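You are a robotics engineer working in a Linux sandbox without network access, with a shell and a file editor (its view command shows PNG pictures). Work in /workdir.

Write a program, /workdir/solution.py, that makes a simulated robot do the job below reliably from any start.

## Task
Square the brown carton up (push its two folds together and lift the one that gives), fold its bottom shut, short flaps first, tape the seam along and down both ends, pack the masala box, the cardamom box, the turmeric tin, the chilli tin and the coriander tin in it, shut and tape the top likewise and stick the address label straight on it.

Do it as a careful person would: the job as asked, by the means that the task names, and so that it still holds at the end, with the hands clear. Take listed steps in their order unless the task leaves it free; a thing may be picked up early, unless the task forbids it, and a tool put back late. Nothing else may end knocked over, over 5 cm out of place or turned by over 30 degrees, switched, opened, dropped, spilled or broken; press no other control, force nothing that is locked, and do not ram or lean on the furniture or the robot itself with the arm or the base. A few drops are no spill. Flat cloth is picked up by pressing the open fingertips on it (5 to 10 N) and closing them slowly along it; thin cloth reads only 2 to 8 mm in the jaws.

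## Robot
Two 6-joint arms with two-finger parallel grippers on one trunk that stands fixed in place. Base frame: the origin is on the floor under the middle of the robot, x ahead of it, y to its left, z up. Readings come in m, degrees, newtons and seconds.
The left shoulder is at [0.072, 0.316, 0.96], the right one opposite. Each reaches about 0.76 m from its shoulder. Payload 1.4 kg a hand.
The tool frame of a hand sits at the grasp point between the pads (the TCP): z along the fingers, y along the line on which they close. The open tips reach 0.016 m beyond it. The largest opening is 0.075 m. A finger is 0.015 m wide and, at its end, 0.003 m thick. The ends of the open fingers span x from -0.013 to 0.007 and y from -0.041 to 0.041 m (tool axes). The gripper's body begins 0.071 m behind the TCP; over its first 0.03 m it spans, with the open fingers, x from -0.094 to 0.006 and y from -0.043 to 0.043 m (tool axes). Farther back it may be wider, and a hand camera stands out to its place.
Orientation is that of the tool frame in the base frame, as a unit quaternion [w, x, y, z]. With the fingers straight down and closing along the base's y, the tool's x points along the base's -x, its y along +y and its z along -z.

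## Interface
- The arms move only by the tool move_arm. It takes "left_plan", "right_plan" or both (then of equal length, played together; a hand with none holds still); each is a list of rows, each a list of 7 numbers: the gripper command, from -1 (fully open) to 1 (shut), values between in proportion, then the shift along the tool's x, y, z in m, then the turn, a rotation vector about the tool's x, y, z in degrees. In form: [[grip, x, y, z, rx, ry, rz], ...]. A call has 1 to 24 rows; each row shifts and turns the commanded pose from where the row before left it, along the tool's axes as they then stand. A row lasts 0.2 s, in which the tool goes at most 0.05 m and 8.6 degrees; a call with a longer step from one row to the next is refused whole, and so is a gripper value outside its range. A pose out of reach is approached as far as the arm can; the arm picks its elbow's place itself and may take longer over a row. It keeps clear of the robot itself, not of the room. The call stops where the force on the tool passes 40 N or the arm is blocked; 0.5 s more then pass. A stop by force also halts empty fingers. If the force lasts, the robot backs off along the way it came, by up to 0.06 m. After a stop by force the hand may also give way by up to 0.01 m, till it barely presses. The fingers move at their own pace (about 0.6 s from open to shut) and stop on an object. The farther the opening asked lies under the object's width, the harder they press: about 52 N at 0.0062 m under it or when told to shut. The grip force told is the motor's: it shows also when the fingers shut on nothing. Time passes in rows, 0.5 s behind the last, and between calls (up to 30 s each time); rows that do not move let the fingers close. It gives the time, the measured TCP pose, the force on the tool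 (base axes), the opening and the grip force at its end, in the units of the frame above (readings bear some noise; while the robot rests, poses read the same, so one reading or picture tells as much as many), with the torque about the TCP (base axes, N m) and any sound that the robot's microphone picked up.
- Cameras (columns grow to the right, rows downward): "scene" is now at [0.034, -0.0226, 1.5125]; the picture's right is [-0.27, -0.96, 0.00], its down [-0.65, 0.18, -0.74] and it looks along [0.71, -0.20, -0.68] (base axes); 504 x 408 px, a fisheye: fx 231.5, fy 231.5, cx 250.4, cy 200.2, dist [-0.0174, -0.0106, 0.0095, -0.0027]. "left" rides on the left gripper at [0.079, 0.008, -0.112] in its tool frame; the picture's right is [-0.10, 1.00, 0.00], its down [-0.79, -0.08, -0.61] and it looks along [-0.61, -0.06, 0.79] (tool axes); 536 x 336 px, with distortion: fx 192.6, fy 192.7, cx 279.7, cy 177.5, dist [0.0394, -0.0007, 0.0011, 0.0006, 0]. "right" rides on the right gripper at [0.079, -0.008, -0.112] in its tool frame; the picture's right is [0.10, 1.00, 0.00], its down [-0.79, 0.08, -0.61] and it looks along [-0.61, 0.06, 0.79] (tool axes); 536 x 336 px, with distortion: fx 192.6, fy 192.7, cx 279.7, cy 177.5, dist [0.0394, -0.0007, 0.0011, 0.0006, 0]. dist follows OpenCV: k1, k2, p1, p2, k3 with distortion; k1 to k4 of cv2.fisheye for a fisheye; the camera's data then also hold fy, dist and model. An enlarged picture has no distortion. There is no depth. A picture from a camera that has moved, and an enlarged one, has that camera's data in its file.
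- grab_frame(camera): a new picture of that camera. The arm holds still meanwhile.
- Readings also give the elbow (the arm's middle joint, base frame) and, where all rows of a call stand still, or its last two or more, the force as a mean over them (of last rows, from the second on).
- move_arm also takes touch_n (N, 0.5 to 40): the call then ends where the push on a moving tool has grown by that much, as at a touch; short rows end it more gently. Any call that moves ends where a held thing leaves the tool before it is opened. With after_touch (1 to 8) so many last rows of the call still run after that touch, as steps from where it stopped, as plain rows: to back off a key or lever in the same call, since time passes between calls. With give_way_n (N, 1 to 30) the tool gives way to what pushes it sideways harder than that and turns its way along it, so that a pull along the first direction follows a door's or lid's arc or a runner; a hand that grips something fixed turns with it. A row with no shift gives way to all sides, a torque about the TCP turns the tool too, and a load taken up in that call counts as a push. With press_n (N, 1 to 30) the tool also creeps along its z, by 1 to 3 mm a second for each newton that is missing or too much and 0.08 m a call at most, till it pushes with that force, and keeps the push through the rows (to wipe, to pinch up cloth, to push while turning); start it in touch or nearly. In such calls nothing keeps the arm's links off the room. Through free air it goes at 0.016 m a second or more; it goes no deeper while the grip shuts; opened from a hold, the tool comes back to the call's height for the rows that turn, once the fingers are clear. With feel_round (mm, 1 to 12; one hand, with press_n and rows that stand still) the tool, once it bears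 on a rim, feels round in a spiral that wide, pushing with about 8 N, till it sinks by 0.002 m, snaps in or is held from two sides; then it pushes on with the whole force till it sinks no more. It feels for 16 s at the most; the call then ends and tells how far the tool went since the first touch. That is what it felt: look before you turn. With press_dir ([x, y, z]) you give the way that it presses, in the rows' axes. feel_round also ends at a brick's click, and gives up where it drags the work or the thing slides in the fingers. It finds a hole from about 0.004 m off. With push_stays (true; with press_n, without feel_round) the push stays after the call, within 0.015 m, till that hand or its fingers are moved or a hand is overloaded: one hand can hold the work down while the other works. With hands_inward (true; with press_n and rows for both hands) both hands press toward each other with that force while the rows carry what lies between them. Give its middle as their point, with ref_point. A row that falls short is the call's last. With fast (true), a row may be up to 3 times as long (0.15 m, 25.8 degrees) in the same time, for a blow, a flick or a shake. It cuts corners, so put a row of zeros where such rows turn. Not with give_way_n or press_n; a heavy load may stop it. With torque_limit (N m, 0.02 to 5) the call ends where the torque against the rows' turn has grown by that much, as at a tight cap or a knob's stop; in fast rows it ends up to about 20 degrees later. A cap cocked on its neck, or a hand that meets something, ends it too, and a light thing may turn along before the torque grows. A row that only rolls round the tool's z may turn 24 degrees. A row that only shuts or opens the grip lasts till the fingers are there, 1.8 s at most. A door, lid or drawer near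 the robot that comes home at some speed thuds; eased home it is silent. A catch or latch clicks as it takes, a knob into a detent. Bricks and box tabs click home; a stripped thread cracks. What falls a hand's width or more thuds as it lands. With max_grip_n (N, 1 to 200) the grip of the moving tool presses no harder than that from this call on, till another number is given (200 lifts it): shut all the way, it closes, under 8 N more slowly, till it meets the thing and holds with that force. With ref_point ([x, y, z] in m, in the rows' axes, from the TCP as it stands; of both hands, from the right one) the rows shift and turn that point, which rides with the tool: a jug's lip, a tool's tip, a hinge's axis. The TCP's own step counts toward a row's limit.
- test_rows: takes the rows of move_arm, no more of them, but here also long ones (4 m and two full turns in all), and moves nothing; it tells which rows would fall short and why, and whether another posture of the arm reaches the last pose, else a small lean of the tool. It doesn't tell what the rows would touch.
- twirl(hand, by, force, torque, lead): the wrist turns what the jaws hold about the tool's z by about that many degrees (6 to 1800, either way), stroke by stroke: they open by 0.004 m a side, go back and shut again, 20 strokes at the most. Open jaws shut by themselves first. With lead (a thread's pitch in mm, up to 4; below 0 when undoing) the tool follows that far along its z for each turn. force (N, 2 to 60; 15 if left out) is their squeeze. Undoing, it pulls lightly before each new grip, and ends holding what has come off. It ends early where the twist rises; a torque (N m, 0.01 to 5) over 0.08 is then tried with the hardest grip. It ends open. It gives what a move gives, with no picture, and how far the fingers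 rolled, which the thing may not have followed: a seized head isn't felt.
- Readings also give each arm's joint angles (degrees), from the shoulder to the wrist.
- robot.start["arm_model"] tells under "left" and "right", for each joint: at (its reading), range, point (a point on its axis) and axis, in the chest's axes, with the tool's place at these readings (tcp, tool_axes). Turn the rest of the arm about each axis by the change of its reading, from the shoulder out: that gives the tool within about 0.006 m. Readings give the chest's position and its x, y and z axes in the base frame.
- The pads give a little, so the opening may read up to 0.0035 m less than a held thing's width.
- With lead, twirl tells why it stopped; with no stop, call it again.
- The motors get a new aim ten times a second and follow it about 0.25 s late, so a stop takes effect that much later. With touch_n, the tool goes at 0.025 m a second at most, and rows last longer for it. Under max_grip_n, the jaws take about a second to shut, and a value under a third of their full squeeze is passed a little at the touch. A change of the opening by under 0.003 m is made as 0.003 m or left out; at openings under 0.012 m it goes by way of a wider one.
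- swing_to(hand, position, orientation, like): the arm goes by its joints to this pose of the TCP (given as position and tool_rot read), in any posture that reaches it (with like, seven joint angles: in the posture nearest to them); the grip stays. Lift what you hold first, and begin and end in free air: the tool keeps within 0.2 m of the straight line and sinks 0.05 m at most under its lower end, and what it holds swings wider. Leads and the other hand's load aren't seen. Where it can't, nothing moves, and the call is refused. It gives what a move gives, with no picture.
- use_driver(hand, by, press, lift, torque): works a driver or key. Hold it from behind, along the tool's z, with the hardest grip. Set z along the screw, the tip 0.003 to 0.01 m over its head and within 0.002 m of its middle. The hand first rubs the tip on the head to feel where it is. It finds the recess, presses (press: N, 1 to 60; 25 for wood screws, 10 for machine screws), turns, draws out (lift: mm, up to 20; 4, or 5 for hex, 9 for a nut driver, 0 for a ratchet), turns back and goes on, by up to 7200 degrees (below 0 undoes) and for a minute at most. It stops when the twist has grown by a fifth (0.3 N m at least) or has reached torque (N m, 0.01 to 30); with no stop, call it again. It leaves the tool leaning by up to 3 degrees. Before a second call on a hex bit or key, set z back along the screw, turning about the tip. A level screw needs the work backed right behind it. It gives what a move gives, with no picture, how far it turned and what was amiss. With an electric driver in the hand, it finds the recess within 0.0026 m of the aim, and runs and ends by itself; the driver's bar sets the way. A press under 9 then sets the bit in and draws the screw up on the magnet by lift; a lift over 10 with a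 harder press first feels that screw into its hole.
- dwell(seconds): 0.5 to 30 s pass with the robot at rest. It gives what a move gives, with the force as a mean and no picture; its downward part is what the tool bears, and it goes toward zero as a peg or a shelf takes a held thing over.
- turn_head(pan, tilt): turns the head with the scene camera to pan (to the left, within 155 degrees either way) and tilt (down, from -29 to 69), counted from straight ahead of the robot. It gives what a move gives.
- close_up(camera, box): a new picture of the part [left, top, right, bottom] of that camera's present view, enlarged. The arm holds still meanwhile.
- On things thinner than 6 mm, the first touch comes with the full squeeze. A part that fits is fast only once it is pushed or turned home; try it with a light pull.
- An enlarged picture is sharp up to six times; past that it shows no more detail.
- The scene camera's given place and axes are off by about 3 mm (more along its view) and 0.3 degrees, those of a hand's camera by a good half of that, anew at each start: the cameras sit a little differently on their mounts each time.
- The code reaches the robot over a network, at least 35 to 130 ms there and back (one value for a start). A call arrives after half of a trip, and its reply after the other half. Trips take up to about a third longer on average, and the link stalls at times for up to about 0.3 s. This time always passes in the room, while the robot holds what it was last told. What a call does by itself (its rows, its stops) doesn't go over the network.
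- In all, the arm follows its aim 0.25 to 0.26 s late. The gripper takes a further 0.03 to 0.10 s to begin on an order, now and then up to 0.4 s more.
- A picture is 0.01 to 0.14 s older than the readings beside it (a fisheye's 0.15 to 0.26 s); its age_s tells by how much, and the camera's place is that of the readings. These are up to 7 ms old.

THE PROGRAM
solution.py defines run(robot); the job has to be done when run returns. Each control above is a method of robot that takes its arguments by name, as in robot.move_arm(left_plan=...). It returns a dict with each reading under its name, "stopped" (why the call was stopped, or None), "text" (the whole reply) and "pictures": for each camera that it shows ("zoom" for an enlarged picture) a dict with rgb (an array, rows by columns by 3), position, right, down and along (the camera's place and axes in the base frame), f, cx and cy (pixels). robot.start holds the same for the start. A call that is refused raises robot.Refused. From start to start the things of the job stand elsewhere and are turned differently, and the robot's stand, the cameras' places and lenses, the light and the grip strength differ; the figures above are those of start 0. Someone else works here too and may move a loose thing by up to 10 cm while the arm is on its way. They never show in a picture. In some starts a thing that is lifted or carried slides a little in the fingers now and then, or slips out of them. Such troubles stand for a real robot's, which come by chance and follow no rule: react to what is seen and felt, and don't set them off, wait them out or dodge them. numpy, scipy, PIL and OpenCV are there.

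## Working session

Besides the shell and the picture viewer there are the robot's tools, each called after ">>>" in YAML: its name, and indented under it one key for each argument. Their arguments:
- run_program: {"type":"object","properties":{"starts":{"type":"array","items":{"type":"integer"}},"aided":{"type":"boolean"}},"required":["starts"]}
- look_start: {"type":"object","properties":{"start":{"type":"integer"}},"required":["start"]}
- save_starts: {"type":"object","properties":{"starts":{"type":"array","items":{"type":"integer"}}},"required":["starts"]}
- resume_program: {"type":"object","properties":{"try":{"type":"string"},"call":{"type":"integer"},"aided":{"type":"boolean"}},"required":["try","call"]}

Start 0 reads:
t: 0.0
left_position: [0.2427, 0.5996, 0.9568]
left_tool_rot: [-0.001, -0.005, 1.0, 0.006]
left_contact_force: [-0.5, -0.9, 0.3]
left_wrist_torque: [0.03, -0.03, -0.01]
left_finger_gap: 0.0749
left_gripper_force: 0.1
left_joint angles: [-52.7, 22.7, 0.0, 82.6, 74.2, 90.5, -52.1]
left_elbow: [0.134, 0.3972, 1.2037]
right_position: [0.3002, -0.3892, 0.9844]
right_tool_rot: [-0.004, 0.004, 1.0, -0.002]
right_contact_force: [-0.2, 0.1, -0.1]
right_wrist_torque: [-0.02, -0.02, 0.02]
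right_finger_gap: 0.0749
right_gripper_force: 0.0
right_joint angles: [-17.3, 6.0, 0.0, 97.3, 77.1, 90.3, -16.9]
right_elbow: [0.1059, -0.3141, 1.2228]
chest position: [0.0001, 0.0, 0.9599]
chest axes: [[1.0, -0.0002, 0.0], [0.0002, 1.0, 0.0], [0.0, 0.0, 1.0]]
head pan, tilt: [-15.8, 42.6]
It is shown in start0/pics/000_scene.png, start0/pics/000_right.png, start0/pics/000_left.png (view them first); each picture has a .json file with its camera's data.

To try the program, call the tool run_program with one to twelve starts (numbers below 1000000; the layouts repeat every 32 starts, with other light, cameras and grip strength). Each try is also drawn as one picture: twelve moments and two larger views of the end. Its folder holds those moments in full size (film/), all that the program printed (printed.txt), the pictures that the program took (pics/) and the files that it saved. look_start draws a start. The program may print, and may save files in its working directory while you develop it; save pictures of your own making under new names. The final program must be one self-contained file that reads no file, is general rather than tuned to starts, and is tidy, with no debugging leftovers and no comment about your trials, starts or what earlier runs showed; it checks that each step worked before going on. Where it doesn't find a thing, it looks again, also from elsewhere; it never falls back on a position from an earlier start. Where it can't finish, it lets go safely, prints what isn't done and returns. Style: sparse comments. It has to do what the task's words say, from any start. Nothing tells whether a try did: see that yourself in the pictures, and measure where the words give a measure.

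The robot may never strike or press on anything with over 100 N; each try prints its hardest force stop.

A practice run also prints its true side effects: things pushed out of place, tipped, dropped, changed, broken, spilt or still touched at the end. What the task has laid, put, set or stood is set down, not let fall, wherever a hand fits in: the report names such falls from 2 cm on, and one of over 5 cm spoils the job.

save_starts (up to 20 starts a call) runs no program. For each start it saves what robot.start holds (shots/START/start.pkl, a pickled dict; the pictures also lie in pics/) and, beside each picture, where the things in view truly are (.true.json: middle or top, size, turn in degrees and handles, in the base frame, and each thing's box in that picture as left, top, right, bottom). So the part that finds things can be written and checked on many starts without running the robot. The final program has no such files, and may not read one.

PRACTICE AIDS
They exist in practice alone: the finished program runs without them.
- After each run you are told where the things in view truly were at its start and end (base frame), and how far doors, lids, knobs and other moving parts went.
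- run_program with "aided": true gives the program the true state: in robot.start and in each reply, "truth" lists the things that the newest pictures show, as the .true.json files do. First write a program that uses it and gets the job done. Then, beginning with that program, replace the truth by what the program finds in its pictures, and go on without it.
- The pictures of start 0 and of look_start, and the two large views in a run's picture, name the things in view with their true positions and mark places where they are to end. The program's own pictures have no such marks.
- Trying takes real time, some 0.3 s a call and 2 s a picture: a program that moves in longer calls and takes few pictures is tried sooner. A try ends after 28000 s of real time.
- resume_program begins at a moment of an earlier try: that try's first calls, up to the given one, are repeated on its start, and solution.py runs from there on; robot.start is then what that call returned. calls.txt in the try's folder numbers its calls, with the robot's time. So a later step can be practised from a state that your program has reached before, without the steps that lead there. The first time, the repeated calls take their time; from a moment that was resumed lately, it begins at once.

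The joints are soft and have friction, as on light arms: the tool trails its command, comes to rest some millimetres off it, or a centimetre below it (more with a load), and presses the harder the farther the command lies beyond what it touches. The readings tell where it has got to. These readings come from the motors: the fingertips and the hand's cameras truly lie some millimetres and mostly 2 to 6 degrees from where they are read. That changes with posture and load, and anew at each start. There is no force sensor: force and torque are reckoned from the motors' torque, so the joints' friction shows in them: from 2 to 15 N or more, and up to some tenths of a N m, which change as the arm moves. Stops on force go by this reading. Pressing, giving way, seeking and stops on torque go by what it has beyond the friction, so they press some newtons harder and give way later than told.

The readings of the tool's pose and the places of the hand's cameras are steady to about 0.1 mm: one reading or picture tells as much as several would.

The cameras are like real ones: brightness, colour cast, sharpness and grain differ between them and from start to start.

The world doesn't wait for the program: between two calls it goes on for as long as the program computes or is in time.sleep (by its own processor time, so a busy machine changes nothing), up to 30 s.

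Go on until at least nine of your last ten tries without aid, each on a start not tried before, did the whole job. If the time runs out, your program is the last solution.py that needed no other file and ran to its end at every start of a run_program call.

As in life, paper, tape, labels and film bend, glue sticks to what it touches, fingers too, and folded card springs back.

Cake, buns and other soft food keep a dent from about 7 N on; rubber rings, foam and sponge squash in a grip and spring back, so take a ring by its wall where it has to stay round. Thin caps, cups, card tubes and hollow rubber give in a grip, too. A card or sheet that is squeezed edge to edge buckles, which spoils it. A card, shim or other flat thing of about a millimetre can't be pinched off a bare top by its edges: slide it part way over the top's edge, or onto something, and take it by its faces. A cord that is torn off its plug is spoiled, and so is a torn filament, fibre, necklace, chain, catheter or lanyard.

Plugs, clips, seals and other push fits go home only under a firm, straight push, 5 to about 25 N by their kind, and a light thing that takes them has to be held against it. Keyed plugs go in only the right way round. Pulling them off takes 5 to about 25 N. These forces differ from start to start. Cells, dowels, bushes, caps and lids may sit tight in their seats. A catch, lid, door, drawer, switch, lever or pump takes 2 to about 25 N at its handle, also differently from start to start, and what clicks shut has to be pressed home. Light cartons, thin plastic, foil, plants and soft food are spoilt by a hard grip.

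```bash
cd /workdir; ls -laR . | head -50; cat start0/pics/*.json; nproc; free -g; python3 -V
```

```text
.:
total 16
drwxr-xr-x  4 agent agent 4096 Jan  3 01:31 .
drwxr-xr-x 22 root  root  4096 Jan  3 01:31 ..
drwxr-xr-x  2 agent agent 4096 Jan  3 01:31 pics
drwxr-xr-x  3 agent agent 4096 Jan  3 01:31 start0

./pics:
total 8
drwxr-xr-x 2 agent agent 4096 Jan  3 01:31 .
drwxr-xr-x 4 agent agent 4096 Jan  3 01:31 ..

./start0:
total 12
drwxr-xr-x 3 agent agent 4096 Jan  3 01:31 .
drwxr-xr-x 4 agent agent 4096 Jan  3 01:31 ..
drwxr-xr-x 2 agent agent 4096 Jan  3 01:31 pics

./start0/pics:
total 708
drwxr-xr-x 2 agent agent   4096 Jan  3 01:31 .
drwxr-xr-x 3 agent agent   4096 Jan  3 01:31 ..
-rw-r--r-- 1 agent agent    276 Jan  1  1970 000_left.json
-rw-r--r-- 1 agent agent 213562 Jan  1  1970 000_left.png
-rw-r--r-- 1 agent agent    275 Jan  1  1970 000_right.json
-rw-r--r-- 1 agent agent 205412 Jan  1  1970 000_right.png
-rw-r--r-- 1 agent agent    276 Jan  1  1970 000_scene.json
-rw-r--r-- 1 agent agent 278279 Jan  1  1970 000_scene.png
{"position": [0.1645, 0.606, 1.0706], "right": [0.0872, 0.9961, 0.0117], "down": [0.7882, -0.0761, 0.6107], "along": [0.6092, -0.0441, -0.7918], "f": 192.6, "cx": 279.7, "cy": 177.5, "fy": 192.7, "dist": [0.0394, -0.0007, 0.0011, 0.0006, 0], "model": "radial", "age_s": 0.071}{"position": [0.2214, -0.3961, 1.0975], "right": [-0.0887, 0.9961, -0.0034], "down": [0.7926, 0.0726, 0.6054], "along": [0.6032, 0.051, -0.7959], "f": 192.6, "cx": 279.7, "cy": 177.5, "fy": 192.7, "dist": [0.0394, -0.0007, 0.0011, 0.0006, 0], "model": "radial", "age_s": 0.1}{"position": [0.034, -0.0226, 1.5125], "right": [-0.2725, -0.9622, 0.0], "down": [-0.651, 0.1844, -0.7363], "along": [0.7085, -0.2006, -0.6766], "f": 231.5, "cx": 250.4, "cy": 200.2, "fy": 231.5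, "dist": [-0.0174, -0.0106, 0.0095, -0.0027], "model": "fisheye", "age_s": 0.217}2
               total        used        free      shared  buff/cache   available
Mem:               3           0           3           0           0           3
Swap:              0           0           0
Python 3.13.15
```

View /workdir/start0/pics/000_scene.png

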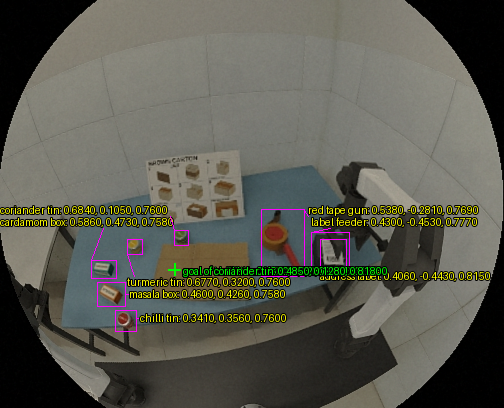

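View /workdir/start0/pics/000_right.png

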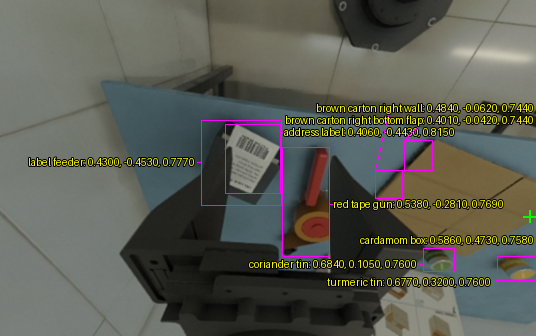

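View /workdir/start0/pics/000_left.png

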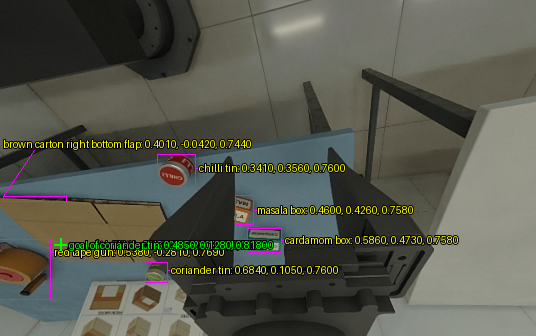

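>>> save_starts:
  starts: [0,1,2,3,4,5,6,7,8,9,10,11,12,13,14,15]

```text
shots/0: start.pkl, pics/000_scene.true.json, pics/000_right.true.json, pics/000_left.true.json
shots/1: start.pkl, pics/000_scene.true.json, pics/000_right.true.json, pics/000_left.true.json
shots/2: start.pkl, pics/000_scene.true.json, pics/000_right.true.json, pics/000_left.true.json
shots/3: start.pkl, pics/000_scene.true.json, pics/000_right.true.json, pics/000_left.true.json
shots/4: start.pkl, pics/000_scene.true.json, pics/000_right.true.json, pics/000_left.true.json
shots/5: start.pkl, pics/000_scene.true.json, pics/000_right.true.json, pics/000_left.true.json
shots/6: start.pkl, pics/000_scene.true.json, pics/000_right.true.json, pics/000_left.true.json
shots/7: start.pkl, pics/000_scene.true.json, pics/000_right.true.json, pics/000_left.true.json
shots/8: start.pkl, pics/000_scene.true.json, pics/000_right.true.json, pics/000_left.true.json
shots/9: start.pkl, pics/000_scene.true.json, pics/000_right.true.json, pics/000_left.true.json
shots/10: start.pkl, pics/000_scene.true.json, pics/000_right.true.json, pics/000_left.true.json
shots/11: start.pkl, pics/000_scene.true.json, pics/000_right.true.json, pics/000_left.true.json
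shots/12: start.pkl, pics/000_scene.true.json, pics/000_right.true.json, pics/000_left.true.json
shots/13: start.pkl, pics/000_scene.true.json, pics/000_right.true.json, pics/000_left.true.json
shots/14: start.pkl, pics/000_scene.true.json, pics/000_right.true.json, pics/000_left.true.json
shots/15: start.pkl, pics/000_scene.true.json, pics/000_right.true.json, pics/000_left.true.json
```

>>> save_starts:
  starts: [16,17,18,19,20,21,22,23,24,25,26,27,28,29,30,31]

```text
shots/16: start.pkl, pics/000_scene.true.json, pics/000_right.true.json, pics/000_left.true.json
shots/17: start.pkl, pics/000_scene.true.json, pics/000_right.true.json, pics/000_left.true.json
shots/18: start.pkl, pics/000_scene.true.json, pics/000_right.true.json, pics/000_left.true.json
shots/19: start.pkl, pics/000_scene.true.json, pics/000_right.true.json, pics/000_left.true.json
shots/20: start.pkl, pics/000_scene.true.json, pics/000_right.true.json, pics/000_left.true.json
shots/21: start.pkl, pics/000_scene.true.json, pics/000_right.true.json, pics/000_left.true.json
shots/22: start.pkl, pics/000_scene.true.json, pics/000_right.true.json, pics/000_left.true.json
shots/23: start.pkl, pics/000_scene.true.json, pics/000_right.true.json, pics/000_left.true.json
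shots/24: start.pkl, pics/000_scene.true.json, pics/000_right.true.json, pics/000_left.true.json
shots/25: start.pkl, pics/000_scene.true.json, pics/000_right.true.json, pics/000_left.true.json
shots/26: start.pkl, pics/000_scene.true.json, pics/000_right.true.json, pics/000_left.true.json
shots/27: start.pkl, pics/000_scene.true.json, pics/000_right.true.json, pics/000_left.true.json
shots/28: start.pkl, pics/000_scene.true.json, pics/000_right.true.json, pics/000_left.true.json
shots/29: start.pkl, pics/000_scene.true.json, pics/000_right.true.json, pics/000_left.true.json
shots/30: start.pkl, pics/000_scene.true.json, pics/000_right.true.json, pics/000_left.true.json
shots/31: start.pkl, pics/000_scene.true.json, pics/000_right.true.json, pics/000_left.true.json
```

```bash
cd /workdir; ls -la shots/0 shots/0/pics; python3 - <<'E'
import json,pickle
for c in ['scene','left','right']:
    d=json.load(open(f'shots/0/pics/000_{c}.true.json'))
    print(c,type(d))
    if isinstance(d,dict):
        for k,v in d.items():
            if isinstance(v,list):
                for x in v: print('  ',k,x)
            else: print(k,v)
    else:
        for x in d: print('  ',x)
s=pickle.load(open('shots/0/start.pkl','rb'))
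for k,v in s.items():
    if k=='pictures':
        for c,p in v.items(): print(c,{a:(b if a!='rgb' else b.shape) for a,b in p.items()})
    else: print(k,v)
E
```

```text
shots/0:
total 1676
drwxr-xr-x  3 agent agent    4096 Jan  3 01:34 .
drwxr-xr-x 34 agent agent    4096 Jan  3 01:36 ..
drwxr-xr-x  2 agent agent    4096 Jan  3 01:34 pics
-rw-r--r--  1 agent agent 1702583 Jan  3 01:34 start.pkl

shots/0/pics:
total 708
drwxr-xr-x 2 agent agent   4096 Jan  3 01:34 .
drwxr-xr-x 3 agent agent   4096 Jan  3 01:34 ..
-rw-r--r-- 1 agent agent    276 Jan  1  1970 000_left.json
-rw-r--r-- 1 agent agent 211485 Jan  1  1970 000_left.png
-rw-r--r-- 1 agent agent   1903 Jan  1  1970 000_left.true.json
-rw-r--r-- 1 agent agent    275 Jan  1  1970 000_right.json
-rw-r--r-- 1 agent agent 198046 Jan  1  1970 000_right.png
-rw-r--r-- 1 agent agent   1965 Jan  1  1970 000_right.true.json
-rw-r--r-- 1 agent agent    276 Jan  1  1970 000_scene.json
-rw-r--r-- 1 agent agent 278309 Jan  1  1970 000_scene.png
-rw-r--r-- 1 agent agent   1963 Jan  1  1970 000_scene.true.json
scene <class 'dict'>
time_s 0.0
   things {'name': 'masala box', 'centre': [0.46, 0.426, 0.758], 'size': [0.085, 0.048, 0.036], 'yaw': 59.0, 'tilt': 0, 'foot_top_z': [0.74, 0.776], 'box': [97, 282, 125, 306]}
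   things {'name': 'brown carton inside', 'top': [0.485, 0.128, 0.818], 'size': [0.208, 0.138], 'yaw': -104.0}
   things {'name': 'cardamom box', 'centre': [0.586, 0.473, 0.758], 'size': [0.085, 0.048, 0.036], 'yaw': -104.0, 'tilt': 0, 'foot_top_z': [0.74, 0.776], 'box': [91, 260, 116, 278]}
   things {'name': 'turmeric tin', 'centre': [0.677, 0.32, 0.76], 'size': [0.054, 0.054, 0.041], 'yaw': 44.0, 'tilt': 0, 'foot_top_z': [0.74, 0.781], 'box': [127, 239, 142, 254]}
   things {'name': 'chilli tin', 'centre': [0.341, 0.356, 0.76], 'size': [0.054, 0.054, 0.041], 'yaw': -115.0, 'tilt': 0, 'foot_top_z': [0.74, 0.781], 'box': [115, 310, 136, 331]}
   things {'name': 'coriander tin', 'centre': [0.684, 0.105, 0.76], 'size': [0.054, 0.054, 0.041], 'yaw': -145.0, 'tilt': 0, 'foot_top_z': [0.74, 0.781], 'box': [174, 230, 188, 245]}
   things {'name': 'address label', 'centre': [0.406, -0.443, 0.815], 'size': [0.076, 0.114, 0.0], 'yaw': -112.0, 'tilt': 0, 'foot_top_z': [0.814, 0.816], 'box': [320, 239, 346, 267]}
   things {'name': 'label feeder', 'centre': [0.43, -0.453, 0.777], 'size': [0.12, 0.118, 0.075], 'yaw': -112.0, 'tilt': 0, 'foot_top_z': [0.74, 0.815], 'box': [311, 232, 349, 269]}
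   things {'name': 'red tape gun', 'centre': [0.538, -0.281, 0.769], 'size': [0.307, 0.125, 0.058], 'yaw': 2.0, 'tilt': 0, 'foot_top_z': [0.74, 0.798], 'handles': [[0.446, -0.302, 0.769]], 'box': [261, 209, 304, 276]}
   things {'name': 'brown carton right bottom flap', 'centre': [0.401, -0.042, 0.744], 'handles': [[0.378, -0.011, 0.744]], 'moves': 'turns', 'axis': [0.24, 0.97, -0.03], 'pivot': [0.439, -0.051, 0.744], 'now': -0.0, 'shut_open': [90.0, 0.0]}
   things {'name': 'brown carton right wall', 'centre': [0.484, -0.062, 0.744], 'moves': 'turns', 'axis': [-0.97, 0.24, 0.0], 'pivot': [0.502, 0.011, 0.743], 'now': 2.0, 'shut_open': [90.0, 0.0]}
left <class 'dict'>
time_s 0.0
   things {'name': 'masala box', 'centre': [0.46, 0.426, 0.758], 'size': [0.085, 0.048, 0.036], 'yaw': 59.0, 'tilt': 0, 'foot_top_z': [0.74, 0.776], 'box': [235, 195, 253, 224]}
   things {'name': 'brown carton inside', 'top': [0.485, 0.128, 0.818], 'size': [0.208, 0.138], 'yaw': -104.0}
   things {'name': 'cardamom box', 'centre': [0.586, 0.473, 0.758], 'size': [0.085, 0.048, 0.036], 'yaw': -104.0, 'tilt': 0, 'foot_top_z': [0.74, 0.776], 'box': [247, 228, 281, 252]}
   things {'name': 'turmeric tin', 'centre': [0.677, 0.32, 0.76], 'size': [0.054, 0.054, 0.041], 'yaw': 44.0, 'tilt': 0, 'foot_top_z': [0.74, 0.781]}
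   things {'name': 'chilli tin', 'centre': [0.341, 0.356, 0.76], 'size': [0.054, 0.054, 0.041], 'yaw': -115.0, 'tilt': 0, 'foot_top_z': [0.74, 0.781], 'box': [157, 154, 195, 187]}
   things {'name': 'coriander tin', 'centre': [0.684, 0.105, 0.76], 'size': [0.054, 0.054, 0.041], 'yaw': -145.0, 'tilt': 0, 'foot_top_z': [0.74, 0.781], 'box': [145, 262, 167, 282]}
   things {'name': 'address label', 'centre': [0.406, -0.443, 0.815], 'size': [0.076, 0.114, 0.0], 'yaw': -112.0, 'tilt': 0, 'foot_top_z': [0.814, 0.816]}
   things {'name': 'label feeder', 'centre': [0.43, -0.453, 0.777], 'size': [0.12, 0.118, 0.075], 'yaw': -112.0, 'tilt': 0, 'foot_top_z': [0.74, 0.815]}
   things {'name': 'red tape gun', 'centre': [0.538, -0.281, 0.769], 'size': [0.307, 0.125, 0.058], 'yaw': 2.0, 'tilt': 0, 'foot_top_z': [0.74, 0.798], 'handles': [[0.446, -0.302, 0.769]], 'box': [-25, 239, 50, 299]}
   things {'name': 'brown carton right bottom flap', 'centre': [0.401, -0.042, 0.744], 'handles': [[0.378, -0.011, 0.744]], 'moves': 'turns', 'axis': [0.24, 0.97, -0.03], 'pivot': [0.439, -0.051, 0.744], 'now': -0.0, 'shut_open': [90.0, 0.0], 'box': [3, 196, 66, 201]}
   things {'name': 'brown carton right wall', 'centre': [0.484, -0.062, 0.744], 'moves': 'turns', 'axis': [-0.97, 0.24, 0.0], 'pivot': [0.502, 0.011, 0.743], 'now': 2.0, 'shut_open': [90.0, 0.0]}
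right <class 'dict'>
time_s 0.0
   things {'name': 'masala box', 'centre': [0.46, 0.426, 0.758], 'size': [0.085, 0.048, 0.036], 'yaw': 59.0, 'tilt': 0, 'foot_top_z': [0.74, 0.776]}
   things {'name': 'brown carton inside', 'top': [0.485, 0.128, 0.818], 'size': [0.208, 0.138], 'yaw': -104.0}
   things {'name': 'cardamom box', 'centre': [0.586, 0.473, 0.758], 'size': [0.085, 0.048, 0.036], 'yaw': -104.0, 'tilt': 0, 'foot_top_z': [0.74, 0.776], 'box': [574, 246, 584, 257]}
   things {'name': 'turmeric tin', 'centre': [0.677, 0.32, 0.76], 'size': [0.054, 0.054, 0.041], 'yaw': 44.0, 'tilt': 0, 'foot_top_z': [0.74, 0.781], 'box': [497, 256, 536, 280]}
   things {'name': 'chilli tin', 'centre': [0.341, 0.356, 0.76], 'size': [0.054, 0.054, 0.041], 'yaw': -115.0, 'tilt': 0, 'foot_top_z': [0.74, 0.781]}
   things {'name': 'coriander tin', 'centre': [0.684, 0.105, 0.76], 'size': [0.054, 0.054, 0.041], 'yaw': -145.0, 'tilt': 0, 'foot_top_z': [0.74, 0.781], 'box': [423, 248, 454, 271]}
   things {'name': 'address label', 'centre': [0.406, -0.443, 0.815], 'size': [0.076, 0.114, 0.0], 'yaw': -112.0, 'tilt': 0, 'foot_top_z': [0.814, 0.816], 'box': [225, 124, 280, 193]}
   things {'name': 'label feeder', 'centre': [0.43, -0.453, 0.777], 'size': [0.12, 0.118, 0.075], 'yaw': -112.0, 'tilt': 0, 'foot_top_z': [0.74, 0.815], 'box': [201, 120, 281, 205]}
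   things {'name': 'red tape gun', 'centre': [0.538, -0.281, 0.769], 'size': [0.307, 0.125, 0.058], 'yaw': 2.0, 'tilt': 0, 'foot_top_z': [0.74, 0.798], 'handles': [[0.446, -0.302, 0.769]], 'box': [282, 147, 329, 256]}
   things {'name': 'brown carton right bottom flap', 'centre': [0.401, -0.042, 0.744], 'handles': [[0.378, -0.011, 0.744]], 'moves': 'turns', 'axis': [0.24, 0.97, -0.03], 'pivot': [0.439, -0.051, 0.744], 'now': -0.0, 'shut_open': [90.0, 0.0], 'box': [404, 140, 432, 170]}
   things {'name': 'brown carton right wall', 'centre': [0.484, -0.062, 0.744], 'moves': 'turns', 'axis': [-0.97, 0.24, 0.0], 'pivot': [0.502, 0.011, 0.743], 'now': 2.0, 'shut_open': [90.0, 0.0], 'box': [375, 170, 402, 198]}
stopped None
text t: 0.0
left_position: [0.2427, 0.5996, 0.9568]
left_tool_rot: [-0.001, -0.005, 1.0, 0.006]
left_contact_force: [-0.5, -0.9, 0.3]
left_wrist_torque: [0.03, -0.03, -0.01]
left_finger_gap: 0.0749
left_gripper_force: 0.1
left_joint angles: [-52.7, 22.7, 0.0, 82.6, 74.2, 90.5, -52.1]
left_elbow: [0.134, 0.3972, 1.2037]
right_position: [0.3002, -0.3892, 0.9844]
right_tool_rot: [-0.004, 0.004, 1.0, -0.002]
right_contact_force: [-0.2, 0.1, -0.1]
right_wrist_torque: [-0.02, -0.02, 0.02]
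right_finger_gap: 0.0749
right_gripper_force: 0.0
right_joint angles: [-17.3, 6.0, 0.0, 97.3, 77.1, 90.3, -16.9]
right_elbow: [0.1059, -0.3141, 1.2228]
chest position: [0.0001, 0.0, 0.9599]
chest axes: [[1.0, -0.0002, 0.0], [0.0002, 1.0, 0.0], [0.0, 0.0, 1.0]]
head pan, tilt: [-15.8, 42.6]
t 0.0
left_position [0.2427, 0.5996, 0.9568]
left_tool_rot [-0.001, -0.005, 1.0, 0.006]
left_contact_force [-0.5, -0.9, 0.3]
left_wrist_torque [0.03, -0.03, -0.01]
left_finger_gap 0.0749
left_gripper_force 0.1
left_joint angles [-52.7, 22.7, 0.0, 82.6, 74.2, 90.5, -52.1]
left_elbow [0.134, 0.3972, 1.2037]
right_position [0.3002, -0.3892, 0.9844]
right_tool_rot [-0.004, 0.004, 1.0, -0.002]
right_contact_force [-0.2, 0.1, -0.1]
right_wrist_torque [-0.02, -0.02, 0.02]
right_finger_gap 0.0749
right_gripper_force 0.0
right_joint angles [-17.3, 6.0, 0.0, 97.3, 77.1, 90.3, -16.9]
right_elbow [0.1059, -0.3141, 1.2228]
chest position [0.0001, 0.0, 0.9599]
chest axes [[1.0, -0.0002, 0.0], [0.0002, 1.0, 0.0], [0.0, 0.0, 1.0]]
head pan, tilt [-15.8, 42.6]
scene {'position': array([ 0.034 , -0.0226,  1.5125]), 'right': array([-0.2725, -0.9622,  0.    ]), 'down': array([-0.651 ,  0.1844, -0.7363]), 'along': array([ 0.7085, -0.2006, -0.6766]), 'f': 231.5, 'cx': 250.4, 'cy': 200.2, 'fy': 231.5, 'dist': array([-0.0174, -0.0106,  0.0095, -0.0027]), 'model': 'fisheye', 'age_s': 0.217, 'rgb': (408, 504, 3)}
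right {'position': array([ 0.2214, -0.3961,  1.0975]), 'right': array([-0.0887,  0.9961, -0.0034]), 'down': array([0.7926, 0.0726, 0.6054]), 'along': array([ 0.6032,  0.051 , -0.7959]), 'f': 192.6, 'cx': 279.7, 'cy': 177.5, 'fy': 192.7, 'dist': array([ 0.0394, -0.0007,  0.0011,  0.0006,  0.    ]), 'model': 'radial', 'age_s': 0.1, 'rgb': (336, 536, 3)}
left {'position': array([0.1645, 0.606 , 1.0706]), 'right': array([0.0872, 0.9961, 0.0117]), 'down': array([ 0.7882, -0.0761,  0.6107]), 'along': array([ 0.6092, -0.0441, -0.7918]), 'f': 192.6, 'cx': 279.7, 'cy': 177.5, 'fy': 192.7, 'dist': array([ 0.0394, -0.0007,  0.0011,  0.0006,  0.    ]), 'model': 'radial', 'age_s': 0.071, 'rgb': (336, 536, 3)}
arm_model {'left': {'at': [-52.74, 22.68, 0.0, 82.57, 74.22, 90.49, -52.11], 'range': [[-148.0, 173.0], [-88.0, 118.0], [0.0, 0.0], [2.0, 175.0], [-88.0, 88.0], [2.0, 178.0], [-118.0, 118.0]], 'point': [[0.06, 0.3, -0.0409], [0.0721, 0.3159, 0.0], [0.0721, 0.3159, 0.0], [0.1338, 0.3969, 0.2436], [0.2864, 0.5976, 0.237], [0.3107, 0.6296, 0.1634], [0.2868, 0.5986, 0.1277]], 'axis': [[0.0, 0.0, -1.0], [-0.7959, 0.6055, 0.0], [0.0, 0.0, 0.0], [-0.7959, 0.6055, 0.0], [-0.7959, 0.6055, 0.0], [0.6055, 0.7958, 0.0092], [0.0013, -0.0125, 0.9999]], 'slides': [False, False, False, False, False, False, False], 'tcp': [0.2426, 0.5998, -0.0032], 'tool_axes': [[-0.9999, -0.0109, 0.0012], [-0.0109, 0.9999, 0.0126], [-0.0013, 0.0125, -0.9999]]}, 'right': {'at': [-17.31, 6.04, 0.0, 97.3, 77.07, 90.34, -16.86], 'range': [[-148.0, 173.0], [-88.0, 118.0], [0.0, 0.0], [2.0, 175.0], [-88.0, 88.0], [2.0, 178.0], [-118.0, 118.0]], 'point': [[0.06, -0.3, -0.0409], [0.0791, -0.3059, 0.0], [0.0791, -0.3059, 0.0], [0.1056, -0.3142, 0.2625], [0.3464, -0.3893, 0.2644], [0.3836, -0.4009, 0.1901], [0.3456, -0.3893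, 0.1551]], 'axis': [[0.0, 0.0, 1.0], [0.2976, 0.9547, 0.0], [0.0, 0.0, 0.0], [0.2976, 0.9547, 0.0], [0.2976, 0.9547, 0.0], [-0.9547, 0.2976, 0.0073], [-0.0087, -0.0035, -1.0]], 'slides': [False, False, False, False, False, False, False], 'tcp': [0.3005, -0.3894, 0.0245], 'tool_axes': [[-0.9999, 0.0078, 0.0087], [0.0078, 1.0, -0.0035], [-0.0087, -0.0035, -1.0]]}}
```

>>> look_start:
  start: 1

```text
t: 0.0
left_position: [0.313, 0.4071, 1.0017]
left_tool_rot: [0.002, -0.005, 1.0, 0.004]
left_contact_force: [-0.3, -0.4, -0.6]
left_wrist_torque: [0.01, 0.02, 0.02]
left_finger_gap: 0.0749
left_gripper_force: 0.2
left_joint angles: [-19.7, 9.4, 0.0, 89.5, 80.8, 90.4, -19.1]
left_elbow: [0.1191, 0.3209, 1.2199]
right_position: [0.2718, 0.0253, 0.9563]
right_tool_rot: [-0.001, -0.004, 1.0, 0.005]
right_contact_force: [-0.4, -0.4, -0.1]
right_wrist_torque: [0.0, 0.0, 0.0]
right_finger_gap: 0.0749
right_gripper_force: 0.1
right_joint angles: [51.7, 32.2, 0.0, 68.6, 78.8, 89.6, 51.2]
right_elbow: [0.16, -0.1741, 1.1832]
chest position: [0.0001, 0.0001, 0.96]
chest axes: [[1.0, -0.0002, 0.0], [0.0002, 1.0, 0.0], [0.0, 0.0, 1.0]]
head pan, tilt: [16.4, 64.6]
pictures: runs/003_start1/pics/000_scene.png, runs/003_start1/pics/000_right.png, runs/003_start1/pics/000_left.png
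```

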